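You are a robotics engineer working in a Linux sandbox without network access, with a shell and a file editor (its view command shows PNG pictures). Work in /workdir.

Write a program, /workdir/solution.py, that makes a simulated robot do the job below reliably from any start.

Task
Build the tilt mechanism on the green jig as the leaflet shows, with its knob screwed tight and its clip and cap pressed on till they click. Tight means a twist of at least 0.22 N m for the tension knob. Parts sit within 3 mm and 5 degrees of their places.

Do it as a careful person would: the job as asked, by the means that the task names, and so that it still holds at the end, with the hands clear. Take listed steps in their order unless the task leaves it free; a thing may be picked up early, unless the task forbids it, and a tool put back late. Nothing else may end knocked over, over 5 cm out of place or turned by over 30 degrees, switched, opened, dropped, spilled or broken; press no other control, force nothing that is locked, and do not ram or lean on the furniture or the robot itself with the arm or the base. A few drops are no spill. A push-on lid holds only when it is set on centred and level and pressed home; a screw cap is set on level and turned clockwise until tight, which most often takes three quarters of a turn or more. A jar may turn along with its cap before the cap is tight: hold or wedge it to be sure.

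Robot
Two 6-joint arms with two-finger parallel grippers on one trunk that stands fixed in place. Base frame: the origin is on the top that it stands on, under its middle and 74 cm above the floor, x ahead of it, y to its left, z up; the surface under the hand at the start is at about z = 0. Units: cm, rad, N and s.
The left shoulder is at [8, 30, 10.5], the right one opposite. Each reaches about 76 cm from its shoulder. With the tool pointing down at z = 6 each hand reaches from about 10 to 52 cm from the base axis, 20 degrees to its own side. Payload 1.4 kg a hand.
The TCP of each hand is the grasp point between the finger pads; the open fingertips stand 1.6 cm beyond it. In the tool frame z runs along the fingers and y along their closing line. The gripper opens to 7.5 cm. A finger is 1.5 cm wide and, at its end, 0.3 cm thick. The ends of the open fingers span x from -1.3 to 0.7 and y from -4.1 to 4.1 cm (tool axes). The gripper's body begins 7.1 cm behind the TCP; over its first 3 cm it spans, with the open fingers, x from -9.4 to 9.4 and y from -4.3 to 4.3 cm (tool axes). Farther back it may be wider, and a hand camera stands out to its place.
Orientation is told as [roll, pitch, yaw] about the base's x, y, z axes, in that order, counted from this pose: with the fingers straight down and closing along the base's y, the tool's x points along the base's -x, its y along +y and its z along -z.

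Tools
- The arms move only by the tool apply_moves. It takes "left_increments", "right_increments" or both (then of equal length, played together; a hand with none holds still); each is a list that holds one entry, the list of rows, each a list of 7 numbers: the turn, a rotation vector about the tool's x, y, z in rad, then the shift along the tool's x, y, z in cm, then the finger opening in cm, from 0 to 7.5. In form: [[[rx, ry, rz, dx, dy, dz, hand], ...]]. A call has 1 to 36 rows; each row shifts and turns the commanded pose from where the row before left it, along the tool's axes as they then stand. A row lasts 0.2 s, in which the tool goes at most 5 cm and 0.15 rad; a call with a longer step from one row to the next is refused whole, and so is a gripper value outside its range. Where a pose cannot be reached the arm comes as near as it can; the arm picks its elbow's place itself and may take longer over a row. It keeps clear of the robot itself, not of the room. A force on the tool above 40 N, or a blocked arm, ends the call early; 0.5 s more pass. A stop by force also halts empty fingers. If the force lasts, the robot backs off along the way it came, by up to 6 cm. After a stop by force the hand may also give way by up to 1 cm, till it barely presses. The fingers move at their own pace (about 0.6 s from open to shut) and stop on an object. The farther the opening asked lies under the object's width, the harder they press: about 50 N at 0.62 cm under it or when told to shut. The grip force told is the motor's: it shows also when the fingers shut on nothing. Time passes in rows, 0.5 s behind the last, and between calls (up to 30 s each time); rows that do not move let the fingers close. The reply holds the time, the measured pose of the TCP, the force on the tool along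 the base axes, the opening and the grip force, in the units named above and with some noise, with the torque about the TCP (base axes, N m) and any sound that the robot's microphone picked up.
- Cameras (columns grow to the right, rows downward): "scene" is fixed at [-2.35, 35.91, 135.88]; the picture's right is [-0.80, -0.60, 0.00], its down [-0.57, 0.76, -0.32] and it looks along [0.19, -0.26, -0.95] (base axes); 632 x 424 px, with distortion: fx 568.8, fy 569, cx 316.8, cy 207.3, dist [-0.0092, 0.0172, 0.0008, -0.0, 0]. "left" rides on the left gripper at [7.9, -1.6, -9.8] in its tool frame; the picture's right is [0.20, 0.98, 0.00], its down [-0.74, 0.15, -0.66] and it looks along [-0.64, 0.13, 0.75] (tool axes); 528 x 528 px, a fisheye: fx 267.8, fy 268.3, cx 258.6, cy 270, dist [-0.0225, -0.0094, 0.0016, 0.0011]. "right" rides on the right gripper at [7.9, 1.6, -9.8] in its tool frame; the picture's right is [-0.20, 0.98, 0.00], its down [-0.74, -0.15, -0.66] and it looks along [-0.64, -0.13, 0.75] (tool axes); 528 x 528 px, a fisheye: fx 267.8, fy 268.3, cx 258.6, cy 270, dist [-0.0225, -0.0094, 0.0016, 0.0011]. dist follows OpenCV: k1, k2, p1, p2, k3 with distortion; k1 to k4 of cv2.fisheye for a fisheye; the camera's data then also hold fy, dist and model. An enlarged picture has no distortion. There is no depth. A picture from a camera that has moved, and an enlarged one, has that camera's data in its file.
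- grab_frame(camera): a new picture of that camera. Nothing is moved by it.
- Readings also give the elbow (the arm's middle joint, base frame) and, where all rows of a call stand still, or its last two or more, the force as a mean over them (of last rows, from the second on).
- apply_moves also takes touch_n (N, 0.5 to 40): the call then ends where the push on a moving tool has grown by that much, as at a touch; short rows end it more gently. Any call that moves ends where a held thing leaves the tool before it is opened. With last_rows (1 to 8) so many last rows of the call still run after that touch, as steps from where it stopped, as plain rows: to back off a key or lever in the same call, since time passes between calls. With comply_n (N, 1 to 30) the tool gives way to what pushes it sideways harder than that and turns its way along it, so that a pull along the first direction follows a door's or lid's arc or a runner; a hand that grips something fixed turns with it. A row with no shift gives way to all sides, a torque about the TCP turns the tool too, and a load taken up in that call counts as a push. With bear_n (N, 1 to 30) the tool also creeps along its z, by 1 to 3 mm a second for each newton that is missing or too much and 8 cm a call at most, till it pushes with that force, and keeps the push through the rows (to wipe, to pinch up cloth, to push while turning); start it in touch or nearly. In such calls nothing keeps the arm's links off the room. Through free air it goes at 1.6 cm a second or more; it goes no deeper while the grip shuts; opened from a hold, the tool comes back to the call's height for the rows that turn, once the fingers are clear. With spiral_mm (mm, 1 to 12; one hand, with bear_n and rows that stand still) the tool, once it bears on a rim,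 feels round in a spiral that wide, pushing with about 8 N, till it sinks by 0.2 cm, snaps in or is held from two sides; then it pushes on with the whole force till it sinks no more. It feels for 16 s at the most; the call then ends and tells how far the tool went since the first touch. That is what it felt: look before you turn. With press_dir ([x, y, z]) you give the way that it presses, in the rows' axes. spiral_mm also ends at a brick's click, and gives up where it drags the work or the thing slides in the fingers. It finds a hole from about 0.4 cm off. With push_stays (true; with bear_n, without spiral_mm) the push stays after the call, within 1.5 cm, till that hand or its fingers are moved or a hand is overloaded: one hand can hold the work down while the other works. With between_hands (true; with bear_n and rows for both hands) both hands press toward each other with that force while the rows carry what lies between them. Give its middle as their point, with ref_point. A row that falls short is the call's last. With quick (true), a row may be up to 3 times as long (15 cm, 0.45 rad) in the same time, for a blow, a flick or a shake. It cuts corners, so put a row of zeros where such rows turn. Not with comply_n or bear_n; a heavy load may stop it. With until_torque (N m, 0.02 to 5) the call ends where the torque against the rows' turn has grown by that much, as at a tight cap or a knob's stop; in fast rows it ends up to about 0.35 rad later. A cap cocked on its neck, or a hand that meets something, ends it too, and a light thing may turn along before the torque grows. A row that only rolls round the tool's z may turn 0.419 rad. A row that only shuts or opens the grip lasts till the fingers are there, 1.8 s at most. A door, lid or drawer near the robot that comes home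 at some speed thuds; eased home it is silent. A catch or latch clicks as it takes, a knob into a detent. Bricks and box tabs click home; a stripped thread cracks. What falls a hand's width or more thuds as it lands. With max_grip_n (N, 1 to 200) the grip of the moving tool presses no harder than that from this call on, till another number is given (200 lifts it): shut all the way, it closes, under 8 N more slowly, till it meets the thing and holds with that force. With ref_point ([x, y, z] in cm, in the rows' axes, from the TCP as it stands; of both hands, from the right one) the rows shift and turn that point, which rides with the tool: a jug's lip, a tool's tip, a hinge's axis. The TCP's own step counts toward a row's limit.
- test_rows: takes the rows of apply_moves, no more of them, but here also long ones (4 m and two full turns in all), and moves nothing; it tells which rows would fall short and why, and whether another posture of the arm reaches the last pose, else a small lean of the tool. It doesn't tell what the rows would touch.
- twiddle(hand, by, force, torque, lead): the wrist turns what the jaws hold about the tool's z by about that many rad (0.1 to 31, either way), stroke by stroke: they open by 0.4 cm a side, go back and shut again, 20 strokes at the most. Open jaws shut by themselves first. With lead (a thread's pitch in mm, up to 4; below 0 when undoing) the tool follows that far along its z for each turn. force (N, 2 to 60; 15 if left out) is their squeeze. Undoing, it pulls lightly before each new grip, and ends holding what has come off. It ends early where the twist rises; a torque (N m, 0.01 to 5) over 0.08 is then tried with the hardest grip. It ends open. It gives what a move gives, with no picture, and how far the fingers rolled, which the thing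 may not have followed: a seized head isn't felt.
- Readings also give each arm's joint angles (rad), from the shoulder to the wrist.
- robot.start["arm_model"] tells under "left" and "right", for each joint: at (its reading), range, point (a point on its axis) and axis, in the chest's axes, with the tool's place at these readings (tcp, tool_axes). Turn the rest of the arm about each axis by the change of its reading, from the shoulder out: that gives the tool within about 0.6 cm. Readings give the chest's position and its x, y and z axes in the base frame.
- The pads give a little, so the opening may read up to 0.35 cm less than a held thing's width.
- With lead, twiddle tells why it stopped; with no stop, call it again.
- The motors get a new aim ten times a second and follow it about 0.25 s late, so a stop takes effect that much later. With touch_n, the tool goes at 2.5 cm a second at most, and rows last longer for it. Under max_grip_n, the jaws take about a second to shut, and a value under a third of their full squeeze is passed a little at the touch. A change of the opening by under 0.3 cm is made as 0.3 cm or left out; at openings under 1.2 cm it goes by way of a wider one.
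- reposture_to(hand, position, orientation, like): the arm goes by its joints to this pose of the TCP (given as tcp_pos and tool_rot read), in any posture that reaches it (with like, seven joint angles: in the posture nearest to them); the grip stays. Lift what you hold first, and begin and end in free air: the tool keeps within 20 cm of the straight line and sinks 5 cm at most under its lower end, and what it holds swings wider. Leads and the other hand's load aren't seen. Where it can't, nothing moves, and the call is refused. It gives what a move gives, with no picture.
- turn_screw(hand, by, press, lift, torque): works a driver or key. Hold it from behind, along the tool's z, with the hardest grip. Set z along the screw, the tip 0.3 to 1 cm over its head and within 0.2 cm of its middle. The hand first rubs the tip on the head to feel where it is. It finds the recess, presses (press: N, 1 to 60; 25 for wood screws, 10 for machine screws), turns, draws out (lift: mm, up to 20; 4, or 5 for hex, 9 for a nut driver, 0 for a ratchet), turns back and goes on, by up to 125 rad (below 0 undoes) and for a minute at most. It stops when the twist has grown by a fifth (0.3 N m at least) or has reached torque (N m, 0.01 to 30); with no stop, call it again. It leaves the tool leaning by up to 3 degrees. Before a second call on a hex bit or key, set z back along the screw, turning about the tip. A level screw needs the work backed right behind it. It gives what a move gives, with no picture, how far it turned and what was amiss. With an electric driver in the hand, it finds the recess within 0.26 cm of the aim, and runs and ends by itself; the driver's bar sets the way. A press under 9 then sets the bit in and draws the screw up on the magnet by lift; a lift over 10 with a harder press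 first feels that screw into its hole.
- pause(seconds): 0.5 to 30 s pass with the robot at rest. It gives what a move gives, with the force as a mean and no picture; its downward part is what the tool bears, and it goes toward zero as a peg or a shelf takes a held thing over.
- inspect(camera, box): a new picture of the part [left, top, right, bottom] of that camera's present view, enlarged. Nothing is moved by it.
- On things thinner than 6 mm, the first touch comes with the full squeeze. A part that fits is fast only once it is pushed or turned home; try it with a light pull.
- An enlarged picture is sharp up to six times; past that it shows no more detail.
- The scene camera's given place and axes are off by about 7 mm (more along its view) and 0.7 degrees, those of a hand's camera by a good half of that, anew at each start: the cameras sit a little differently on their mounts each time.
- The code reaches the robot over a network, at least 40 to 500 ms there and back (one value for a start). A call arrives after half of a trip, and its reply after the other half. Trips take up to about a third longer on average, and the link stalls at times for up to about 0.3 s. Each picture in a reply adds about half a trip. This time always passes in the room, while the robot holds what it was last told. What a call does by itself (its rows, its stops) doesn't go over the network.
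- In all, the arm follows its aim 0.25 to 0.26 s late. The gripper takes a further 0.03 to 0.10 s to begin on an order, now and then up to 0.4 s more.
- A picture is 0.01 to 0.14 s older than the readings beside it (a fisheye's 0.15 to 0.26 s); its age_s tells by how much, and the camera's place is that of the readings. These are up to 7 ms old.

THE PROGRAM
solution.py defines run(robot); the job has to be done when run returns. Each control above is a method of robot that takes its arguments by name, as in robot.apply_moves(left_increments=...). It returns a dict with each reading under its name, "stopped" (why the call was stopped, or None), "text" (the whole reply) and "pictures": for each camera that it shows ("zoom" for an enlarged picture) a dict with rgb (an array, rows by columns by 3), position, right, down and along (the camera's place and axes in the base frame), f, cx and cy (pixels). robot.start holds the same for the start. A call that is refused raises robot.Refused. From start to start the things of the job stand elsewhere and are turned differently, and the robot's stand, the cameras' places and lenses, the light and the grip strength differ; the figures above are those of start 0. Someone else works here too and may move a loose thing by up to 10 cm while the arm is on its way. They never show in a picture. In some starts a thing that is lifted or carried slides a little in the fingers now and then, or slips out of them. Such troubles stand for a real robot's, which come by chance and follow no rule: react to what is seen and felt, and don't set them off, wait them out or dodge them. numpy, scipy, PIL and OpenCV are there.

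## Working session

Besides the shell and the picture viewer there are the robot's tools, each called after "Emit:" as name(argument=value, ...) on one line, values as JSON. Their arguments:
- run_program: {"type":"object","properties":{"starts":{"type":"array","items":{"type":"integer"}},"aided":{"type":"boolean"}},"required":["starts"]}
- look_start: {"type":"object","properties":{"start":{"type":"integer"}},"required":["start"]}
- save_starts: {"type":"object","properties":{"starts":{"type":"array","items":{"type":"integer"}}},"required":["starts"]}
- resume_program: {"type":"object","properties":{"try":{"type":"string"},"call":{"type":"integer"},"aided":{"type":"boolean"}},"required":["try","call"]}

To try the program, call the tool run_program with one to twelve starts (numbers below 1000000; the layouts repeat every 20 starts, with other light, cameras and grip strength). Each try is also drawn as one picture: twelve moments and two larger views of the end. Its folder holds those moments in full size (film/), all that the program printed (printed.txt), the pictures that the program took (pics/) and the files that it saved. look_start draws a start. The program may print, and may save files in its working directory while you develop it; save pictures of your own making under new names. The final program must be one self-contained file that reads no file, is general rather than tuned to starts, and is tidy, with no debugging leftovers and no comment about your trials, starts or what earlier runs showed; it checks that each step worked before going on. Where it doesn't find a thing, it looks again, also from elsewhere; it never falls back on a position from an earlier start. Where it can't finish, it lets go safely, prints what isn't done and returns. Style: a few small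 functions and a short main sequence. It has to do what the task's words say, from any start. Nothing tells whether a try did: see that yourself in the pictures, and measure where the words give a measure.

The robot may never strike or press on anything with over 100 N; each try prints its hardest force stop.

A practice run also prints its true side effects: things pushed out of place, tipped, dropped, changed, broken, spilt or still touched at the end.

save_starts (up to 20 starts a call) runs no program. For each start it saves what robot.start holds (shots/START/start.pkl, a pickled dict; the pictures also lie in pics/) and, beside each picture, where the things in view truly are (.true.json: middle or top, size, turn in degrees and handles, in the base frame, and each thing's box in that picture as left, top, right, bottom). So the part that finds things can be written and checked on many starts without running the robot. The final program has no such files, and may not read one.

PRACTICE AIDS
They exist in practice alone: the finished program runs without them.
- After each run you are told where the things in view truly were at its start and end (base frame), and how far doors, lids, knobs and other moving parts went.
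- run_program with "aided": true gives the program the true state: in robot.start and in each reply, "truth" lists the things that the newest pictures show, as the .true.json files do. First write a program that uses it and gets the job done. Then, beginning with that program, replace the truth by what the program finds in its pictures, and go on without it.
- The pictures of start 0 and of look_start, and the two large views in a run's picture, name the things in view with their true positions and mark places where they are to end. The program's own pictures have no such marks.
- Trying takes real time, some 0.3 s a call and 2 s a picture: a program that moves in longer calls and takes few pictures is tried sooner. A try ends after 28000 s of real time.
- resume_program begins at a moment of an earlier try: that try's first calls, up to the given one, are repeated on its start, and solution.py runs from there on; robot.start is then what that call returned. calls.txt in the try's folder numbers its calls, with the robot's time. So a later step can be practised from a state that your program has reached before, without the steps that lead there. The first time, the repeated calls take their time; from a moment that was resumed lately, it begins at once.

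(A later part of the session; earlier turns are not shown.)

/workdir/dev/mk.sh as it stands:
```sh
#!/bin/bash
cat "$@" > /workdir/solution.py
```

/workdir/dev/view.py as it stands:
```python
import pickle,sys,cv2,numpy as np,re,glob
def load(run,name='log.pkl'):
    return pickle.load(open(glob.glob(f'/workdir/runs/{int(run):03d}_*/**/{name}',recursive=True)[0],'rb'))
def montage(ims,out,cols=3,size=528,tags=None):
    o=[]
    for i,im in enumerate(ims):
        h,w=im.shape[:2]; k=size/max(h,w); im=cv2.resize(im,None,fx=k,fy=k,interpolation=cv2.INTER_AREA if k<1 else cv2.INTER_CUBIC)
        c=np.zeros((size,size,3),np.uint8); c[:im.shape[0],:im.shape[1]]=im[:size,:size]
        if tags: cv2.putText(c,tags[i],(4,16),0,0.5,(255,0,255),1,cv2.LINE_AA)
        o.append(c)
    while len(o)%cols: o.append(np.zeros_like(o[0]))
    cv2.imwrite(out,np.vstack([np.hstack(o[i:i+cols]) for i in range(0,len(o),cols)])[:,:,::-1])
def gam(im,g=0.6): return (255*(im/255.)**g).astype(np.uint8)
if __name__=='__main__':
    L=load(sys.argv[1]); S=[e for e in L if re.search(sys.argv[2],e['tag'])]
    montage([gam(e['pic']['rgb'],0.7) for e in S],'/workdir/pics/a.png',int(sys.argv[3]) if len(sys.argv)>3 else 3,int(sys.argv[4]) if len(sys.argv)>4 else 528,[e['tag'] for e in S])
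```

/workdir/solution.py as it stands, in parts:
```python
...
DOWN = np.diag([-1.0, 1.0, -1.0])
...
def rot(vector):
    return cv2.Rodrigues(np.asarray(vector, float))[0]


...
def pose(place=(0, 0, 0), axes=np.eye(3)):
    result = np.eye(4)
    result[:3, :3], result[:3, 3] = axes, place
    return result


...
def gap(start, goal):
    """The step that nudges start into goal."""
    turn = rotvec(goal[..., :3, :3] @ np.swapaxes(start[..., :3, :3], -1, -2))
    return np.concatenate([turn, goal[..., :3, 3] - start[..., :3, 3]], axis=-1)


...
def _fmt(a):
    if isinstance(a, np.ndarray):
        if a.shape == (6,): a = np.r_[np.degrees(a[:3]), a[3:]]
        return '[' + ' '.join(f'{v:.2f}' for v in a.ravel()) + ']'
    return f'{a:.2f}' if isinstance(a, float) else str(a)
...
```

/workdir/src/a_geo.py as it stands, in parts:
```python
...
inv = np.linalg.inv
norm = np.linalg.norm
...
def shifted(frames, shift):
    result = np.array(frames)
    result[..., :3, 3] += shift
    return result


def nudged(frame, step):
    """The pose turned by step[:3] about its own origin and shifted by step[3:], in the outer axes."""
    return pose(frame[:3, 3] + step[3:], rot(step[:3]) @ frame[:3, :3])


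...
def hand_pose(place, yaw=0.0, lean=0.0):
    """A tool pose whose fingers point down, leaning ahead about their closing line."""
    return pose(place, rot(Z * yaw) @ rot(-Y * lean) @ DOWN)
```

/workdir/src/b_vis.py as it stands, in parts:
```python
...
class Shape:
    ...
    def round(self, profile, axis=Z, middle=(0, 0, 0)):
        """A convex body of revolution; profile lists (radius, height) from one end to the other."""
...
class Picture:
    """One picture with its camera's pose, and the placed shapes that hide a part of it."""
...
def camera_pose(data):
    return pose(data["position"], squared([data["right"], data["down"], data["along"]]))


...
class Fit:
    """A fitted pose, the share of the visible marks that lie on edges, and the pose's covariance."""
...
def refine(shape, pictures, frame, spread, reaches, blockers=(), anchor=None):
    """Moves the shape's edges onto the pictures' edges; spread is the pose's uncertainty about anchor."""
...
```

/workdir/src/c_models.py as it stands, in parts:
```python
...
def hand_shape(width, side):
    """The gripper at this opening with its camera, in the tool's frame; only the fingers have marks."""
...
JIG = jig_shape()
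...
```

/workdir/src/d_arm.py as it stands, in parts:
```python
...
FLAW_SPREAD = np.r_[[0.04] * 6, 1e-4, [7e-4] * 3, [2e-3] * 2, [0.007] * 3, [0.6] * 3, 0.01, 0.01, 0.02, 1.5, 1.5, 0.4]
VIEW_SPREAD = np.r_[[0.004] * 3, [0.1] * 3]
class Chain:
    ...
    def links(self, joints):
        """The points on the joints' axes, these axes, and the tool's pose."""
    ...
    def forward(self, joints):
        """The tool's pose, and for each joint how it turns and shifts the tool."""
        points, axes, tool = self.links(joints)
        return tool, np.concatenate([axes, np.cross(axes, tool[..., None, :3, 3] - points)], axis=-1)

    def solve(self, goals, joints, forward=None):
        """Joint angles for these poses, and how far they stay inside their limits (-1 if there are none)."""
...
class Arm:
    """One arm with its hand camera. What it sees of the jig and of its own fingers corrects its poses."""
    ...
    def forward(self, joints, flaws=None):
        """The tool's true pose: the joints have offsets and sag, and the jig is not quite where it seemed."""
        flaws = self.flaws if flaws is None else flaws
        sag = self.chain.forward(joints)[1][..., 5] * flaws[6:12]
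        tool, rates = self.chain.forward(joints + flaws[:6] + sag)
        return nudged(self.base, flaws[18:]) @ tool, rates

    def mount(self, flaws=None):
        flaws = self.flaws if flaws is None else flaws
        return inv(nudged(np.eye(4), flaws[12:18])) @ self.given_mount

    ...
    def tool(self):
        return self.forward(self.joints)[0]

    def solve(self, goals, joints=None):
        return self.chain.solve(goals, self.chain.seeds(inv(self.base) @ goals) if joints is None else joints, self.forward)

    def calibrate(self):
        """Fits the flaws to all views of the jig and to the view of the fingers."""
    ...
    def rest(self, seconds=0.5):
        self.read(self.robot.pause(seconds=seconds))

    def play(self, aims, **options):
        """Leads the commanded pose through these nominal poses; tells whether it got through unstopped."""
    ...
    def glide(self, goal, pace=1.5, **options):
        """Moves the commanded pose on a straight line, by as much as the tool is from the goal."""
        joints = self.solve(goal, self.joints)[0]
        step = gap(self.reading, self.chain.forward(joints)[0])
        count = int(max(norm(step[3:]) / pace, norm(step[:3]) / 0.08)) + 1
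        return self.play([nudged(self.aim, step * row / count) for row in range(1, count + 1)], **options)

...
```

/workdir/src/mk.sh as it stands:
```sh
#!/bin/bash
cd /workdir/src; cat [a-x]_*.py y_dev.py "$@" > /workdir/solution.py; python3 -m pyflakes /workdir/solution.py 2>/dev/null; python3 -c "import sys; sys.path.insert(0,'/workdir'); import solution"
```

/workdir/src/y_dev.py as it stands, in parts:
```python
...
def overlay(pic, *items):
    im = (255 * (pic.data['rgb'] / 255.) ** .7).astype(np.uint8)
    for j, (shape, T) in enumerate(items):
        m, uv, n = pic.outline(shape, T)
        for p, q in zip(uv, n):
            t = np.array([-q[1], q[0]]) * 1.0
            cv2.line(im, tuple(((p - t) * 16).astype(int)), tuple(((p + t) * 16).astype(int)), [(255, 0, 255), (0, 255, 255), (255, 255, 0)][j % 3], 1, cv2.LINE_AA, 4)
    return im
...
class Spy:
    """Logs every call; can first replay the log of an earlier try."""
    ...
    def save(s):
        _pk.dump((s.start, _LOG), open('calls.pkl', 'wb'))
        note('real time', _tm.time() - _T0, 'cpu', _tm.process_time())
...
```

```bash
cd /workdir/dev; cat > lg.py <<'EOF'
import sys,json,glob,pickle,time; sys.path.insert(0,'/workdir')
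from solution import *
import solution as S
def rundir(run,start=None): return sorted(glob.glob(f'/workdir/runs/{int(run):03d}_start{"*" if start is None else start}'))[0]
def calls(run,start=None): return pickle.load(open(rundir(run,start)+'/calls.pkl','rb'))
def reading(r,h): return pose(r[h+'_tcp_pos'],Rotation.from_euler('xyz',r[h+'_tool_rot']).as_matrix()@DOWN)
def dump(run,a,b,start=None,h=None):
    st,L=calls(run,start); prev={k:reading(L[a-1][2],k) for k in('left','right')}
    for i in range(a,b):
        n,kw,r=L[i]
        if n in('grab_frame','inspect'): continue
        hh=h or ('left' if 'left_increments' in kw else 'right' if 'right_increments' in kw else hh)
        T=prev[hh].copy(); rows=kw.get(hh+'_increments',[[]])[0]
        for row in rows: T=T@pose(row[3:6],rot(row[:3]))
        N=reading(r,hh)
        print(i+1,n[:5],len(rows),'cmd',S._fmt(gap(prev[hh],T)),'got',S._fmt(gap(prev[hh],N)),'F',r[hh+'_ft_force'],r[hh+'_wrist_torque'],'w',r[hh+'_grip_width'],'t',r['time'],'STOP' if r['stopped'] else ''); prev[hh]=N
if __name__=='__main__': dump(int(sys.argv[1]),int(sys.argv[2]),int(sys.argv[3]),sys.argv[5] if len(sys.argv)>5 else None,sys.argv[4])
EOF
python3 lg.py 9 221 264 left
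```

```text
222 apply 1 cmd [1.75 2.62 0.06 0.26 -0.12 -2.38] got [1.68 2.27 -0.18 0.38 -0.33 -2.29] F [5.6, -3.1, 0.4] [0.22, 0.01, 0.03] w 5.58 t 265.9 
223 apply 2 cmd [-1.70 -0.40 -0.66 0.04 -0.58 -0.91] got [-1.09 -0.18 -0.62 0.03 -0.57 -1.12] F [0.6, -0.1, -4.3] [0.17, -0.04, 0.02] w 5.58 t 266.9 
224 apply 1 cmd [-0.61 -0.23 -0.04 0.01 -0.05 0.23] got [-0.80 -0.27 -0.05 0.01 -0.08 0.14] F [8.9, -5.3, 0.3] [0.25, -0.01, 0.07] w 5.58 t 267.8 
225 apply 1 cmd [0.18 0.05 0.01 -0.00 0.04 0.09] got [0.00 -0.10 -0.06 -0.01 -0.05 0.04] F [-1.7, 0.7, -6.6] [0.13, -0.04, -0.07] w 5.58 t 268.6 
226 apply 1 cmd [0.18 0.15 0.08 0.01 0.09 0.06] got [-0.11 -0.05 0.03 -0.03 0.08 0.30] F [4.3, -3.0, -1.5] [0.2, 0.0, -0.02] w 5.58 t 269.5 
227 apply 1 cmd [0.29 0.20 0.05 0.04 0.02 -0.25] got [0.28 0.31 0.02 -0.05 0.06 -0.32] F [-6.4, 3.9, -6.8] [0.15, -0.03, 0.0] w 5.58 t 270.3 
228 pause 0 cmd [0.00 0.00 0.00 0.00 0.00 0.00] got [-0.06 0.05 -0.02 0.01 0.01 0.01] F [-3.1, 2.2, -4.7] [0.16, 0.0, 0.01] w 5.58 t 271.4 
231 apply 1 cmd [0.53 0.06 -0.11 -0.14 0.11 0.09] got [0.17 0.26 -0.01 0.00 -0.03 0.23] F [1.3, -1.0, -2.6] [0.18, 0.0, 0.02] w 5.58 t 272.8 
232 apply 1 cmd [0.36 -0.20 -0.11 -0.14 0.14 -0.14] got [0.51 0.27 -0.12 -0.37 0.22 -0.40] F [7.4, -4.2, 0.1] [0.17, 0.08, 0.0] w 5.58 t 273.6 
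233 apply 1 cmd [-0.15 -0.48 0.01 0.24 -0.08 0.25] got [-0.11 -0.88 -0.10 0.39 -0.16 0.46] F [-5.9, 4.1, -7.6] [0.1, 0.0, 0.03] w 5.58 t 274.4 
234 apply 1 cmd [-0.05 0.40 0.13 -0.16 0.09 -0.20] got [0.23 0.37 0.23 -0.12 0.21 -0.40] F [8.0, -4.0, 0.0] [0.19, 0.04, 0.03] w 5.58 t 275.3 
235 apply 1 cmd [-0.27 0.04 -0.11 -0.03 -0.13 0.20] got [-0.23 -0.31 -0.14 0.00 -0.14 0.27] F [-4.7, 2.3, -7.4] [0.12, -0.06, -0.01] w 5.58 t 276.1 
236 pause 0 cmd [0.00 0.00 0.00 0.00 0.00 0.00] got [-0.11 -0.10 0.11 0.02 0.03 0.02] F [-0.4, -0.5, -5.0] [0.13, -0.04, 0.02] w 5.58 t 277.2 
239 apply 1 cmd [0.17 0.55 -0.02 -0.06 -0.09 -0.06] got [0.23 0.36 -0.11 0.01 -0.03 0.11] F [-6.4, 4.8, -6.2] [0.13, -0.05, 0.03] w 5.58 t 278.5 
240 apply 1 cmd [-0.05 0.19 0.08 -0.07 -0.05 -0.17] got [0.17 0.47 0.18 -0.14 0.05 -0.30] F [-0.7, 0.8, -4.2] [0.23, -0.09, -0.02] w 5.58 t 279.4 
241 apply 1 cmd [-0.21 -0.28 -0.12 0.07 -0.11 0.13] got [-0.05 -0.26 -0.17 0.00 -0.19 0.15] F [-1.3, 1.4, -4.9] [0.16, -0.02, 0.02] w 5.58 t 280.2 
242 apply 1 cmd [-0.16 -0.02 0.06 0.07 0.08 -0.02] got [-0.40 0.10 0.07 0.10 0.04 0.02] F [6.9, -4.1, -0.9] [0.23, 0.01, 0.04] w 5.58 t 281.0 
243 apply 1 cmd [0.25 -0.12 -0.02 -0.03 0.04 -0.04] got [0.06 0.10 -0.05 -0.07 -0.01 -0.02] F [-3.3, 1.9, -6.4] [0.14, -0.01, 0.02] w 5.58 t 281.8 
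244 pause 0 cmd [0.00 0.00 0.00 0.00 0.00 0.00] got [0.00 0.00 0.00 0.00 0.00 0.01] F [-3.3, 1.9, -5.8] [0.11, -0.02, -0.01] w 5.58 t 282.9 
247 apply 1 cmd [0.27 -0.29 0.03 0.07 0.14 -0.06] got [0.23 -0.05 -0.09 0.02 0.08 -0.13] F [2.0, -2.0, -1.4] [0.14, 0.06, 0.01] w 5.58 t 284.3 
248 apply 1 cmd [0.04 -0.25 0.12 0.06 0.05 0.07] got [-0.23 -0.31 0.09 0.09 0.00 -0.04] F [-5.7, 2.7, -7.3] [0.11, 0.01, 0.0] w 5.58 t 285.1 
249 apply 1 cmd [0.26 0.07 0.04 -0.03 0.05 0.11] got [0.23 -0.15 0.13 0.00 0.07 0.01] F [4.1, -2.5, -2.3] [0.08, 0.03, -0.03] w 5.58 t 285.9 
250 apply 1 cmd [0.03 0.22 -0.08 -0.03 -0.02 0.09] got [0.23 0.21 -0.21 0.06 -0.06 0.36] F [-7.9, 4.8, -7.8] [0.12, -0.02, 0.02] w 5.58 t 286.8 
251 apply 1 cmd [-0.20 0.01 0.13 -0.10 0.05 -0.26] got [0.05 0.31 0.14 -0.21 0.18 -0.49] F [7.3, -4.2, 0.2] [0.19, 0.06, 0.0] w 5.58 t 287.6 
252 pause 0 cmd [0.00 0.00 0.00 0.00 0.00 0.00] got [0.00 0.00 0.00 0.00 0.00 0.00] F [6.5, -3.4, -0.3] [0.18, 0.06, 0.01] w 5.58 t 288.7 
255 apply 1 cmd [-0.28 -0.26 0.05 0.15 -0.12 0.28] got [-0.39 -0.58 0.04 0.16 -0.16 0.31] F [-6.1, 3.9, -7.2] [0.13, -0.09, 0.01] w 5.58 t 290.1 
256 apply 1 cmd [0.11 0.32 0.03 -0.02 0.05 -0.02] got [-0.00 0.00 0.11 0.03 0.07 0.02] F [3.9, -2.4, -2.3] [0.16, 0.03, -0.01] w 5.58 t 291.0 
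257 apply 1 cmd [0.11 0.33 -0.09 -0.05 -0.02 -0.04] got [0.22 0.47 -0.05 0.00 -0.02 0.11] F [-6.8, 4.0, -6.6] [0.2, -0.04, 0.0] w 5.58 t 291.8 
258 apply 1 cmd [-0.11 -0.14 -0.05 -0.05 -0.00 -0.15] got [0.28 0.37 -0.11 -0.14 0.06 -0.40] F [7.3, -4.6, 0.5] [0.15, 0.0, 0.0] w 5.58 t 292.6 
259 apply 1 cmd [-0.38 -0.52 0.05 0.10 -0.07 0.24] got [-0.39 -0.68 0.08 0.05 -0.10 0.25] F [-1.0, 1.0, -5.4] [0.15, 0.04, 0.0] w 5.58 t 293.4 
260 pause 0 cmd [0.00 0.00 0.00 0.00 0.00 0.00] got [0.00 0.00 0.00 0.00 0.00 0.01] F [-0.1, -0.4, -4.0] [0.11, 0.03, -0.04] w 5.58 t 294.6 
263 apply 4 cmd [-0.01 0.03 -0.01 -0.02 0.02 -0.91] got [0.80 0.32 0.09 -0.14 0.16 -0.29] F [-4.2, 2.2, -5.9] [0.07, -0.02, -0.02] w 5.58 t 296.3 STOP
264 pause 0 cmd [0.00 0.00 0.00 0.00 0.00 0.00] got [0.00 0.00 0.00 0.00 0.00 0.00] F [-4.3, 2.9, -5.6] [0.06, -0.04, -0.05] w 5.58 t 297.4 
```

```bash
cd /workdir/src; cat > z2.py <<'EOF'
def job(robot):
    arm = Arm(robot, 'left'); rec = []
    arm.glide(hand_pose((40, 10, 15), -0.6, 0.4), 3.0); arm.rest()
    def step(d, tag, n=1, tail=0):
        arm.play([shifted(arm.aim, np.array(d) * k / n) for k in range(1, n + 1)] + [shifted(arm.aim, np.array(d))] * tail)
        rec.append((tag, arm.aim, arm.reading, arm.force, arm.chain.solve(arm.aim, arm.joints)[0], arm.joints))
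    for k in range(4): step((0, 0, 0), 'zero')
    for ax, name in ((Z, 'z'), (X, 'x')):
        for sg in (1, -1):
            for k in range(10): step(ax * sg * 0.05, name + 'stair')
        for k in range(3): step((0, 0, 0), 'zero')
    rng = np.random.default_rng(0)
    for n, tail, size in ((1, 0, .15), (4, 0, .15), (1, 4, .15), (12, 0, .15), (1, 0, .6), (8, 0, .6)):
        for k in range(10): step(rng.normal(size=3) * size, f'r{n}_{tail}_{size}', n, tail)
    _pk.dump(rec, open('rec.pkl', 'wb'))
def run(robot):
    spy = Spy(robot)
    try: job(spy)
    finally: spy.save()
EOF
./mk.sh z2.py
```

```text
(no output)
```

Emit:
run_program(starts=[0])

```text
start 0: the program ran to its end; ended at 144 s after 112 calls; force stops 0; side effects: none; picture: runs/010_start0/film.png
truly, at the start (base frame, cm): rubber stop middle [30.2, 16.3, 0.7], turned -146.0 degrees; height lever middle [27.5, 36.7, 0.7], turned -161.0 degrees; rocker housing middle [49.9, 32.4, 2.6], turned 78.0 degrees; pivot pin middle [34.2, -20.2, 2.6], turned -101.0 degrees; spring cup middle [21.8, -9.9, 0.6], turned -140.0 degrees; tension spring middle [9.6, -15.9, 2.0], turned -120.0 degrees; thrust disc middle [27.1, -36.6, 0.5], turned -142.0 degrees; pin clip middle [33.4, -24.9, 3.8], turned -101.0 degrees; tension knob middle [47.5, -23.8, 1.5], turned 35.0 degrees; knob cap middle [22.3, -1.3, 0.9], turned 166.0 degrees; pin rest middle [33.9, -22.6, 1.4], turned -101.0 degrees; mounting plate middle [41.4, -2.0, 6.6], turned -90.0 degrees; stock box middle [69.9, 45.0, 4.5], turned -87.0 degrees; stock box middle [68.9, -48.0, 5.0], turned -92.0 degrees; tilt mechanism leaflet middle [65.0, -2.6, 13.3], turned -92.0 degrees
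truly, at the end (base frame, cm): rubber stop middle [30.2, 16.3, 0.7], turned -146.0 degrees; height lever middle [27.5, 36.7, 0.7], turned -161.0 degrees; rocker housing middle [49.9, 32.4, 2.6], turned 78.0 degrees; pivot pin middle [34.2, -20.2, 2.6], turned -101.0 degrees; spring cup middle [21.8, -9.9, 0.6], turned -140.0 degrees; tension spring middle [9.6, -15.9, 2.0], turned -120.0 degrees; thrust disc middle [27.1, -36.6, 0.5], turned -142.0 degrees; pin clip middle [33.4, -24.9, 3.8], turned -101.0 degrees; tension knob middle [47.5, -23.8, 1.5], turned 35.0 degrees; knob cap middle [22.3, -1.3, 0.9], turned 166.0 degrees; pin rest middle [33.9, -22.6, 1.4], turned -101.0 degrees; mounting plate middle [41.4, -2.0, 6.6], turned -90.0 degrees; tilt mechanism leaflet middle [65.0, -2.6, 13.3], turned -92.0 degrees; stock box middle [68.9, -48.0, 5.0], turned -92.0 degrees
```

```bash
cd /workdir/dev; python3 - <<'EOF'
from lg import *
rec=pickle.load(open(rundir(10)+'/rec.pkl','rb'))
for i,(tag,aim,rd,F,qc,q) in enumerate(rec[:50]):
    if i: print(f'{tag:8}','lag mm',S._fmt(10*(aim[:3,3]-rd[:3,3])),'F',F,'dqc',(1e3*(qc-rec[i-1][4])).round(1),'dq',(1e3*(q-rec[i-1][5])).round(1))
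import collections; D=collections.defaultdict(list)
for i in range(50,len(rec)): D[rec[i][0]].append(np.r_[10*(rec[i][1]-rec[i][2])[:3,3],10*(rec[i][1]-rec[i][2]-rec[i-1][1]+rec[i-1][2])[:3,3]])
for k,v in D.items(): print(k,np.sqrt((np.array(v)**2).mean(0)))
EOF
```

```text
zero     lag mm [0.70 -2.30 0.90] F [ 0.2  0.1 -0.8] dqc [0. 0. 0. 0. 0. 0.] dq [0. 0. 0. 0. 0. 0.]
zero     lag mm [0.60 -2.30 0.80] F [-0.7  0.7 -1.5] dqc [-0.  0. -0.  0. -0. -0.] dq [-0.1  0.4 -0.9  0.5 -0.1 -0.1]
zero     lag mm [0.60 -2.30 0.80] F [-0.9 -0.1 -0.9] dqc [-0.  0. -0.  0. -0. -0.] dq [ 0.  0. -0.  0.  0. -0.]
zstair   lag mm [0.60 -2.30 1.30] F [-0.5  0.6 -1.2] dqc [ 0.   0.2 -2.3  2.1  0.   0. ] dq [0. 0. 0. 0. 0. 0.]
zstair   lag mm [-0.50 -1.00 -0.40] F [-3.9  1.6 -2.2] dqc [-0.   0.2 -2.2  2.  -0.  -0. ] dq [ 1.2  0.6 -8.1  0.5 -0.8 -0.5]
zstair   lag mm [-0.60 -1.00 0.10] F [-3.1  0.6 -1.8] dqc [-0.   0.2 -2.3  2.  -0.  -0. ] dq [-0.1  0.3 -0.4  0.1 -0.1 -0.1]
zstair   lag mm [-1.00 -0.70 -0.50] F [-3.2  1.8 -1.1] dqc [-0.   0.3 -2.4  2.1  0.  -0. ] dq [ 0.1  0.6 -4.7  2.1 -0.1  0.1]
zstair   lag mm [-1.00 -0.70 -0.10] F [-3.6  1.4 -1.6] dqc [ 0.   0.3 -2.4  2.1  0.   0. ] dq [ 0.   0.1 -0.5  0.4  0.   0. ]
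zstair   lag mm [-0.90 -0.20 -0.20] F [-4.4  2.1 -1.8] dqc [-0.   0.2 -2.2  2.  -0.  -0. ] dq [ 1.2  1.  -3.7  2.7 -0.3 -0.8]
zstair   lag mm [-0.90 -0.60 -0.00] F [-2.7  1.2 -2.7] dqc [ 0.   0.3 -2.4  2.1  0.   0. ] dq [-0.8 -0.7 -0.3  1.   0.5  1.1]
zstair   lag mm [-0.60 -0.40 0.30] F [ 0.3  0.5 -1. ] dqc [ 0.   0.3 -2.3  2.1  0.   0. ] dq [ 0.7 -0.5 -0.1  0.7 -0.5 -1.1]
zstair   lag mm [-0.60 -0.80 -0.40] F [-2.7  1.5 -2.2] dqc [ 0.   0.3 -2.4  2.1  0.   0. ] dq [-0.8 -0.2 -4.5  4.7  0.5  1.1]
zstair   lag mm [-0.70 -0.80 0.10] F [-2.3  1.7 -2.7] dqc [-0.   0.3 -2.4  2.1 -0.   0. ] dq [-0.1  0.4 -0.4  0.1 -0.1 -0.1]
zstair   lag mm [-1.30 -0.40 -0.90] F [-3.8  2.2 -1.6] dqc [-0.  -0.3  2.4 -2.1 -0.  -0. ] dq [ 0.1  1.2 -3.2 -0.1 -0.1  0.1]
zstair   lag mm [-1.30 -0.40 -1.40] F [-3.3  3.  -1.9] dqc [-0.  -0.3  2.3 -2.  -0.  -0. ] dq [0. 0. 0. 0. 0. 0.]
zstair   lag mm [-1.40 -0.30 -1.10] F [-1.   1.3  0.9] dqc [-0.  -0.2  2.3 -2.  -0.   0. ] dq [ 0.2  2.1  0.  -0.2  0.2  0.1]
zstair   lag mm [-0.90 0.20 -1.60] F [ 2.  -1.2  1.8] dqc [ 0.  -0.2  2.3 -2.  -0.   0. ] dq [ 1.8  1.2 -2.   2.7  0.1 -0.3]
zstair   lag mm [-1.00 0.20 -2.10] F [ 1.1 -0.1  2.2] dqc [ 0.  -0.3  2.4 -2.2  0.   0. ] dq [-0.1  0.4 -0.5  0.1 -0.1 -0.1]
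zstair   lag mm [-0.30 -0.30 -1.60] F [ 0.9 -0.7  1.2] dqc [-0.  -0.2  2.2 -2.  -0.  -0. ] dq [-0.2 -2.   6.2 -2.1  0.1 -0.2]
zstair   lag mm [0.50 -0.60 -0.00] F [ 1.3 -0.7  1.2] dqc [ 0.  -0.3  2.3 -2.1 -0.   0. ] dq [ 0.5  0.5  6.8 -2.2  0.6  0.4]
zstair   lag mm [0.60 -0.60 -0.50] F [ 2.2 -0.2  1.8] dqc [ 0.  -0.2  2.3 -2.   0.   0. ] dq [ 0.1 -0.3  0.4 -0.1  0.1  0.1]
zstair   lag mm [-0.20 -0.60 -0.20] F [ 2.4 -1.3  1.9] dqc [-0.  -0.3  2.3 -2.1 -0.  -0. ] dq [-1.1  0.4  3.  -5.4 -0.6 -1. ]
zstair   lag mm [0.60 -1.10 0.20] F [ 3.1 -2.6  2.4] dqc [ 0.  -0.3  2.4 -2.1  0.   0. ] dq [ 0.2 -0.4  3.2  1.   1.1  1.9]
zero     lag mm [0.60 -1.10 0.20] F [ 3.6 -2.1  1.2] dqc [0. 0. 0. 0. 0. 0.] dq [0. 0. 0. 0. 0. 0.]
zero     lag mm [0.70 -1.10 0.20] F [ 3.5 -1.9  1. ] dqc [ 0. -0.  0. -0.  0.  0.] dq [ 0.1 -0.4  0.5 -0.1  0.1  0.1]
zero     lag mm [0.70 -1.10 0.20] F [ 3.6 -1.8  1.8] dqc [0. 0. 0. 0. 0. 0.] dq [0. 0. 0. 0. 0. 0.]
xstair   lag mm [0.90 -1.30 0.80] F [ 3.1 -2.   0.9] dqc [-0.7  1.7 -2.2  0.5 -0.3 -0.6] dq [-0.9 -1.6  4.8 -5.2 -0.5 -0.8]
xstair   lag mm [0.20 -1.20 -0.10] F [-4.5  3.  -2.1] dqc [-0.7  1.8 -2.3  0.6 -0.3 -0.6] dq [-1.3  2.8 -6.8  1.9  0.1  0.7]
xstair   lag mm [0.70 -1.20 -0.20] F [-4.4  1.8 -1.2] dqc [-0.7  1.7 -2.2  0.4 -0.3 -0.6] dq [-0.1 -1.9  2.5 -2.5 -0.2 -0. ]
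xstair   lag mm [-0.30 -0.80 -0.70] F [-5.7  3.  -3.3] dqc [-0.7  1.8 -2.4  0.6 -0.3 -0.6] dq [-1.6  4.4 -7.3  1.  -1.7 -1.4]
xstair   lag mm [0.40 -0.40 -0.50] F [-2.3  1.9 -1.4] dqc [-0.7  1.8 -2.3  0.5 -0.3 -0.6] dq [ 1.6  0.9 -0.6  0.6  0.9 -0.4]
xstair   lag mm [0.60 -0.40 -0.10] F [-3.3  1.3 -1.6] dqc [-0.7  1.8 -2.3  0.5 -0.3 -0.6] dq [-0.2  1.8 -1.   0.1  0.7  1.6]
xstair   lag mm [0.60 -0.40 -0.40] F [-4.4  2.7 -3.1] dqc [-0.7  1.8 -2.3  0.6 -0.3 -0.6] dq [-0.7  1.9 -3.6  1.7 -0.3 -0.6]
xstair   lag mm [0.40 -0.50 -0.30] F [-4.7  1.3 -2. ] dqc [-0.7  1.8 -2.3  0.5 -0.3 -0.6] dq [-1.2  1.3 -1.  -1.2 -0.5 -1.1]
xstair   lag mm [0.50 -0.50 0.70] F [-3.7  2.8 -1.4] dqc [-0.7  1.8 -2.3  0.5 -0.3 -0.6] dq [-0.5  2.9 -0.2 -0.7 -0.  -0.5]
xstair   lag mm [0.90 -0.50 0.70] F [-4.6  1.  -1.7] dqc [-0.7  1.8 -2.3  0.5 -0.3 -0.6] dq [-0.1  0.4 -0.5  0.1 -0.1 -0.1]
xstair   lag mm [0.70 -0.40 0.50] F [ 3.6 -1.6  1.5] dqc [ 0.7 -1.8  2.3 -0.5  0.3  0.6] dq [ 0.6 -0.8  0.2  0.5  0.2  0.6]
xstair   lag mm [0.20 -0.50 0.60] F [ 1.5 -1.7  2.4] dqc [ 0.7 -1.8  2.3 -0.5  0.3  0.6] dq [-0.2 -0.2  0.7 -0.5 -0.1 -0.2]
xstair   lag mm [-0.30 -0.50 0.60] F [ 1.5 -1.8  1.4] dqc [ 0.7 -1.8  2.3 -0.5  0.3  0.6] dq [ 0. -0.  0. -0. -0.  0.]
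xstair   lag mm [-0.50 -0.20 0.70] F [ 2.9 -1.3  1.3] dqc [ 0.7 -1.7  2.2 -0.5  0.3  0.6] dq [ 1.1  0.5 -0.4  0.9  0.5  1. ]
xstair   lag mm [-0.70 -0.40 1.10] F [ 2.7 -1.7  1.4] dqc [ 0.7 -1.8  2.3 -0.6  0.2  0.6] dq [-0.2 -1.6  3.6 -2.  -0.8 -2. ]
xstair   lag mm [-1.10 -0.30 0.90] F [ 2.7 -1.8  1. ] dqc [ 0.7 -1.7  2.2 -0.5  0.3  0.6] dq [ 0.4 -0.1 -0.7  0.8  0.1  0.3]
xstair   lag mm [0.40 -0.70 1.60] F [ 3.8 -2.8  1.5] dqc [ 0.7 -1.8  2.4 -0.6  0.3  0.6] dq [ 1.8 -6.2 10.5 -2.3  0.8  1.6]
xstair   lag mm [-0.30 -0.10 1.20] F [ 2.6 -2.1  0.9] dqc [ 0.7 -1.7  2.2 -0.5  0.3  0.6] dq [ 0.9  0.2 -1.4 -0.7 -0.5 -0.9]
xstair   lag mm [-0.80 -0.10 1.20] F [ 3.3 -0.8  1. ] dqc [ 0.7 -1.7  2.2 -0.5  0.3  0.6] dq [ 0. -0.  0. -0. -0.  0.]
xstair   lag mm [-0.80 0.30 0.70] F [ 4.3 -2.9  1.6] dqc [ 0.7 -1.7  2.2 -0.5  0.3  0.6] dq [ 1.5 -0.7 -1.1  1.8 -0.2 -0.5]
zero     lag mm [-0.80 0.30 0.70] F [ 4.2 -2.1  1.5] dqc [0. 0. 0. 0. 0. 0.] dq [0. 0. 0. 0. 0. 0.]
zero     lag mm [-0.80 0.30 0.70] F [ 3.8 -2.1  1.6] dqc [0. 0. 0. 0. 0. 0.] dq [0. 0. 0. 0. 0. 0.]
zero     lag mm [-0.70 0.30 0.70] F [ 3.  -1.2  2.4] dqc [ 0. -0.  0. -0.  0.  0.] dq [ 0.1 -0.3  0.4 -0.1  0.1  0.1]
r1_0_0.15 [0.73 0.42 0.72 0.55 0.59 0.83]
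r4_0_0.15 [0.9  0.78 0.94 0.61 0.82 1.28]
r1_4_0.15 [0.92 0.83 0.73 0.46 0.65 0.91]
r12_0_0.15 [1.44 0.4  0.97 1.23 0.4  1.21]
r1_0_0.6 [1.53 0.9  0.7  0.72 0.94 0.6 ]
r8_0_0.6 [1.74 0.5  0.78 0.94 0.67 0.98]
```

```bash
cd /workdir/src; ./mk.sh z1.py; cd ../dev; cat > t3.py <<'EOF'
from lg import *
import os; os.makedirs('/tmp/w',exist_ok=True); os.chdir('/tmp/w')
class Rb: pass
rb=Rb(); rb.start=None
spy=Spy(rb,rundir(9)+'/calls.pkl',10000)
S.SIGHTS=[]
old=S.sight
def sight2(cell,arm,part,guess,reach,spread):
    f=old(cell,arm,part,guess,reach,spread); S.CELL=cell
    S.SIGHTS.append((part.name,arm.name,arm.joints,inv(arm.tool@arm.mount())@f.pose,f.share,len(S._LOG))); return f
S.sight=sight2
olda=S.refine; S.JV=[]
def refine2(shape,pictures,frame,spread,*a,**k):
    f=olda(shape,pictures,frame,spread,*a,**k)
    if shape is JIG and len(pictures)==2: S.JV.append((S.CELL.arms[0].joints,inv(f.pose)@pictures[0].pose))
    return f
S.refine=refine2
S.job(spy)
pickle.dump(([(a.views,a.finger_fit.pose,a.finger_fit.covariance,a.base) for a in S.CELL.arms],S.SIGHTS,S.JV),open('/workdir/dev/t3.pkl','wb'))
EOF
python3 t3.py; cat > t4.py <<'EOF'
from lg import *
V,SI,JV=pickle.load(open('t3.pkl','rb'))
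class Rb: pass
rb=Rb(); rb.start=calls(9)[0]
base=S.FLAW_SPREAD.copy()
for name,mod in(('as is',{}),('level',{18:.001,19:.001,23:.1}),('level, sag x3',{18:.001,19:.001,23:.1,7:2e-3,8:2e-3,9:2e-3,10:6e-3,11:6e-3})):
    S.FLAW_SPREAD=base.copy()
    for k,v in mod.items(): S.FLAW_SPREAD[k]=v
    for h,(views,fp,fc,b) in zip(('left','right'),V):
        a=Arm(rb,h); a.views=views; a.finger_fit=Fit(fp,1,1,fc); a.base=b; a.calibrate()
        res=np.array([gap(a.forward(q)[0],c@inv(a.mount())) for q,c in views])
        print(name,h,'rms',S._fmt(res.std(0)),'flaws',np.degrees(a.flaws[:6]),a.flaws[6:12]*30*57.3,S._fmt(a.flaws[12:18]),S._fmt(a.flaws[18:]))
        if h=='left':
            for n,hh,q,rel,sh,i in SI:
                if sh>.5 and i in(142,150,203,211): P=a.forward(q)[0]@a.mount()@rel; print('   ',n,i,'z',P[2,3].round(2),'tilt',np.degrees(P[:2,2]))
            print('   jig views',[S._fmt(gap(a.forward(q)[0],c@inv(a.mount()))) for q,c in JV[::5]])
EOF
python3 t4.py
```

```text
as is left rms [0.13 0.20 0.10 0.10 0.13 0.17] flaws [-0.06  1.04 -1.5  -0.77 -1.35 -0.49] [-0.   -0.1  -0.88 -0.86 -0.52  0.49] [-0.01 -0.37 -0.02 -0.24 0.05 -0.20] [0.77 -0.94 0.20 -0.39 0.97 -0.09]
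    height lever 142 z 0.16 tilt [0.2  0.03]
    height lever 150 z 0.32 tilt [ 0.54 -0.14]
    rocker housing 203 z 0.61 tilt [-0.92 -0.85]
    rocker housing 211 z 0.62 tilt [-1.41 -0.6 ]
   jig views ['[-0.16 0.48 -0.20 0.16 -0.28 -0.21]', '[0.22 0.63 -0.32 0.20 -0.28 -0.09]', '[-0.26 -0.23 0.06 0.22 -0.10 -0.08]']
as is right rms [0.14 0.26 0.08 0.07 0.06 0.10] flaws [-0.18  1.   -1.74  0.34 -0.53  1.11] [ 0.   -0.24 -0.53 -0.65  0.23 -1.14] [-0.20 0.15 0.03 0.95 0.24 -0.92] [-0.02 -0.73 -0.20 -0.42 -0.30 -0.22]
level left rms [0.09 0.19 0.11 0.08 0.12 0.29] flaws [-0.18  1.02 -3.59  0.27 -0.58 -1.27] [-0.   -0.25 -1.64 -0.47 -0.01  0.12] [0.09 -0.35 0.04 -0.23 0.05 -0.22] [0.04 -0.03 0.33 -0.89 0.38 0.03]
    height lever 142 z 0.03 tilt [ 0.53 -0.09]
    height lever 150 z 0.16 tilt [ 0.86 -0.27]
    rocker housing 203 z 0.13 tilt [ 0.03 -1.  ]
    rocker housing 211 z 0.14 tilt [-0.44 -0.77]
   jig views ['[-0.03 0.28 0.23 0.27 -0.09 -0.09]', '[0.29 0.38 0.04 0.30 -0.09 -0.00]', '[0.02 -0.17 0.23 0.23 -0.01 0.05]']
level right rms [0.15 0.29 0.10 0.05 0.06 0.12] flaws [-0.2   0.68 -1.93  0.17 -0.28  0.82] [-0.   -0.21 -0.73 -0.74  1.1  -1.52] [-0.25 0.24 -0.01 0.95 0.24 -0.92] [-0.01 -0.02 -0.28 -0.70 -0.19 -0.02]
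level, sag x3 left rms [0.10 0.22 0.11 0.08 0.11 0.28] flaws [-0.17  0.96 -4.69  0.37 -0.56 -1.27] [-0.   -0.36 -2.65  0.02  0.01  0.31] [0.07 -0.36 0.04 -0.23 0.05 -0.22] [0.04 -0.03 0.34 -0.92 0.40 0.03]
    height lever 142 z 0.14 tilt [ 0.4  -0.09]
    height lever 150 z 0.28 tilt [ 0.68 -0.28]
    rocker housing 203 z 0.16 tilt [-0.02 -1.  ]
    rocker housing 211 z 0.17 tilt [-0.49 -0.77]
   jig views ['[0.02 0.35 0.23 0.24 -0.07 -0.15]', '[0.32 0.42 0.04 0.29 -0.08 -0.03]', '[0.00 -0.18 0.23 0.23 -0.01 0.07]']
level, sag x3 right rms [0.15 0.31 0.10 0.05 0.06 0.12] flaws [-0.2   0.63 -2.28  0.12 -0.27  0.84] [ 0.   -0.27 -1.1  -0.81  1.15 -2.05] [-0.24 0.24 -0.01 0.95 0.24 -0.92] [-0.01 -0.02 -0.28 -0.71 -0.19 -0.01]
```

```bash
cd /workdir/dev; cat > t5.py <<'EOF'
from lg import *
cal=pickle.load(open('cal7.pkl','rb'))
class Rb: pass
sets=[]
for (s,h),D in cal.items():
    rb=Rb(); rb.start=pickle.load(open(f'/workdir/shots/{s}/start.pkl','rb')); a=Arm(rb,h)
    D=[d for d in D if d['share']>0.5 and ('_r' in d['tag'] or d['tag'].endswith('s0'))]
    q=np.array([a.chain.solve(d['T'],d['q'])[0] for d in D]); C=np.array([d['Ct'] for d in D]); sets.append((s,h,a,q,C,np.array([d['F'] for d in D])))
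groups=dict(off=[.04]*6,mount=[.007]*3+[.6]*3,base=[.02,1.5,1.5],level=[.01,.01,.4],sag=[1e-4,7e-4,7e-4,7e-4,2e-3,2e-3],gain=[.02]*6,length=[.3]*6,twist=[.01]*12,grav=[.03]*3)
def model(a,q,P):
    ch=a.chain; pts,axes,tool=ch.links(q); rates=ch.forward(q)[1]
    dq=P['off']+rates[...,5]*P['sag']+P['gain']*(q-q.mean(0))
    # gravity torque from link masses: horizontal reach of the wrist
    w=np.cross(axes,pts[:,3:4]-pts)[...,2]/30; dq[:,1]+=P['grav'][0]*w[:,1]; dq[:,2]+=P['grav'][1]*w[:,2]
    dq[:,1]+=P['grav'][2]*np.cross(axes,pts[:,2:3]-pts)[:,1,2]/30
    T=ch.forward(q+dq)[0]
    seg=np.diff(np.concatenate([pts,tool[:,None,:3,3]],1),axis=1); seg/=norm(seg,axis=2,keepdims=True)
    T=shifted(T,(seg*P['length'][:,None]).sum(1))
    if P['twist'].any():
        out=[]
        for i in range(len(q)):
            st=np.zeros(6)
            for j in range(6):
                u=np.cross(axes[i,j],axes[i,(j+1 if j in(0,3,4) else 0 if j==1 else 4)]); 
                u=seg[i,j]-axes[i,j]*(axes[i,j]@seg[i,j]); u/=norm(u)+1e-9; v=np.cross(axes[i,j],u); r=u*P['twist'][2*j]+v*P['twist'][2*j+1]
                st+=np.r_[r,np.cross(r,T[i,:3,3]-pts[i,j])]
            out.append(nudged(T[i],st))
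        T=np.array(out)
    B=nudged(pose([41,5,0]),np.r_[P['level'][:2],P['base'],P['level'][2]])@pose([-41,-5,0])
    return B@T, inv(nudged(np.eye(4),P['mount']))@a.given_mount
def fit(a,q,C,use,verbose=False):
    sp=np.concatenate([groups[g] for g in use])
    def unpack(x):
        P={g:np.zeros(len(v)) for g,v in groups.items()}; i=0
        for g in use: P[g]=(x*sp)[i:i+len(groups[g])]; i+=len(groups[g])
        return P
    def res(x):
        T,M=model(a,q,unpack(x)); return np.r_[(gap(T,C@inv(M))/VIEW_SPREAD).ravel(),x]
    r=least_squares(res,np.zeros(len(sp))); e=r.fun[:-len(sp)].reshape(-1,6)*VIEW_SPREAD
    ev=-r.cost-.5*np.linalg.slogdet(r.jac.T@r.jac)[1]
    return e,ev,unpack(r.x)
if __name__=='__main__':
  b=['off','mount','base']
  for use in(b,b+['sag'],b+['sag','level'],b+['sag','gain'],b+['sag','length'],b+['sag','grav'],b+['grav'],b+['sag','twist'],b+['sag','gain','length','grav']):
    R=[fit(a,q,C,use) for s,h,a,q,C,F in sets]
    print(use[3:],'evidence',np.round([r[1] for r in R],1),'rms',S._fmt(np.vstack([r[0] for r in R]).std(0)))
    if len(use)==5 and use[4]!='twist': print('     ',[r[2][use[4]].round(3).tolist() for r in R])
EOF
python3 t5.py
```

```text
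[] evidence [ -70.8 -113.7  -56.4  -62.3] rms [0.21 0.19 0.16 0.08 0.08 0.10]
['sag'] evidence [ -73.  -110.5  -57.   -64.3] rms [0.19 0.16 0.14 0.07 0.08 0.10]
['sag', 'level'] evidence [ -72.7 -103.9  -55.6  -64.2] rms [0.18 0.16 0.13 0.07 0.08 0.08]
      [[-0.005, -0.004, 0.301], [0.008, -0.011, -0.203], [-0.004, -0.009, -0.007], [0.002, -0.009, -0.073]]
['sag', 'gain'] evidence [ -78.1 -115.6  -61.8  -70. ] rms [0.18 0.16 0.14 0.07 0.08 0.09]
      [[0.002, 0.008, 0.011, 0.005, 0.006, -0.002], [0.005, 0.006, 0.005, 0.004, -0.01, 0.0], [0.002, 0.01, 0.011, 0.01, 0.0, -0.0], [0.003, 0.004, 0.01, 0.003, -0.002, 0.001]]
['sag', 'length'] evidence [ -73.1 -110.9  -57.9  -65. ] rms [0.19 0.16 0.14 0.07 0.07 0.09]
      [[0.058, 0.195, 0.196, 0.134, -0.074, 0.037], [-0.133, 0.132, 0.158, 0.242, 0.062, 0.194], [-0.09, 0.037, 0.161, -0.02, 0.002, -0.025], [-0.164, 0.12, 0.046, 0.22, -0.154, -0.039]]
['sag', 'grav'] evidence [ -74.6 -112.3  -58.4  -66. ] rms [0.19 0.17 0.14 0.07 0.08 0.09]
      [[-0.009, -0.014, 0.003], [0.001, -0.007, -0.003], [-0.014, -0.006, 0.007], [-0.003, -0.008, 0.003]]
['grav'] evidence [ -73.  -115.8  -57.3  -64.1] rms [0.21 0.19 0.16 0.08 0.08 0.09]
['sag', 'twist'] evidence [ -77.3 -111.2  -60.   -69.1] rms [0.18 0.16 0.13 0.07 0.08 0.09]
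['sag', 'gain', 'length', 'grav'] evidence [ -79.1 -116.4  -63.3  -71.3] rms [0.18 0.16 0.14 0.07 0.08 0.09]
```

```bash
cd /workdir/dev; cat > t6.py <<'EOF'
from lg import *
from view import load,montage
L={e['tag']:e for e in load(5)}
Cd=pickle.load(open('c5c.pkl','rb'))
ims=[]
for i,C in Cd.items():
    e=L[f'v{i}raw']; blk=[(hand_shape(7.5,1),C@inv(camera_pose(e['pic']))@e['T'])]
    P={t:Picture(L[f'v{i}{t}']['pic'],C,blk) for t in('raw','all','mid','stud')}
    out=[]
    for use in(['raw'],['all'],['raw','stud'],['raw','all','mid','stud']):
        f=refine(JIG,[P[t] for t in use],np.eye(4),[.05]*3+[2]*3,(.3,.2,.12,.08,.05,.05)); out.append(S._fmt(gap(np.eye(4),f.pose))+f' {f.share:.2f}')
    print(i,C[:3,3].round(0),*out)
    if len(ims)<2: ims+=[S.overlay(P['all'],(JIG,np.eye(4)))]
montage(ims,'/workdir/pics/a.png',2,900)
EOF
python3 t6.py
```

```text
0 [-11.   0.  24.] [0.02 0.43 -0.21 0.03 -0.05 -0.13] 0.89 [0.04 0.32 -0.02 0.03 -0.03 -0.13] 0.82 [-0.07 -0.02 -0.07 0.03 -0.02 -0.07] 0.87 [-0.05 -0.07 -0.05 0.03 -0.02 -0.06] 0.81
1 [-7. -4. 22.] [0.06 0.20 -0.08 0.04 -0.01 -0.13] 0.92 [-0.05 0.22 -0.08 0.02 -0.02 -0.10] 0.89 [-0.05 0.12 -0.04 0.01 -0.01 -0.09] 0.91 [-0.02 0.04 -0.07 0.02 -0.00 -0.06] 0.88
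2 [-7. -7. 22.] [-0.01 0.07 0.03 0.03 0.01 -0.11] 0.91 [-0.07 0.12 0.02 0.02 -0.01 -0.11] 0.85 [-0.06 0.05 -0.00 0.01 -0.00 -0.08] 0.89 [-0.06 0.04 -0.01 0.02 -0.00 -0.08] 0.85
3 [ -3. -10.  23.] [-0.05 0.07 -0.11 0.01 0.00 -0.11] 0.88 [-0.15 0.20 -0.07 0.00 -0.00 -0.12] 0.86 [-0.01 0.07 -0.06 0.00 0.03 -0.11] 0.86 [0.06 0.05 -0.05 0.00 0.03 -0.10] 0.82
4 [  1. -11.  24.] [-0.13 0.07 0.02 0.00 -0.01 -0.09] 0.84 [-0.31 0.22 0.04 0.00 -0.03 -0.09] 0.79 [-0.09 0.05 0.05 -0.02 0.02 -0.08] 0.80 [-0.14 0.09 0.10 -0.02 -0.02 -0.06] 0.77
7 [-16.   1.  24.] [0.49 0.67 0.06 0.04 -0.09 -0.15] 0.80 [0.25 0.27 0.05 0.04 -0.02 -0.06] 0.71 [-0.07 -0.05 -0.02 0.05 -0.03 -0.09] 0.76 [-0.02 -0.04 -0.04 0.05 -0.02 -0.07] 0.74
8 [-22.   2.  20.] [0.27 0.31 0.05 0.11 -0.08 -0.13] 0.68 [0.05 0.19 -0.01 0.03 -0.01 -0.03] 0.72 [-0.09 -0.00 -0.06 0.13 -0.05 -0.12] 0.73 [0.01 0.12 -0.03 0.04 -0.02 -0.04] 0.71
```

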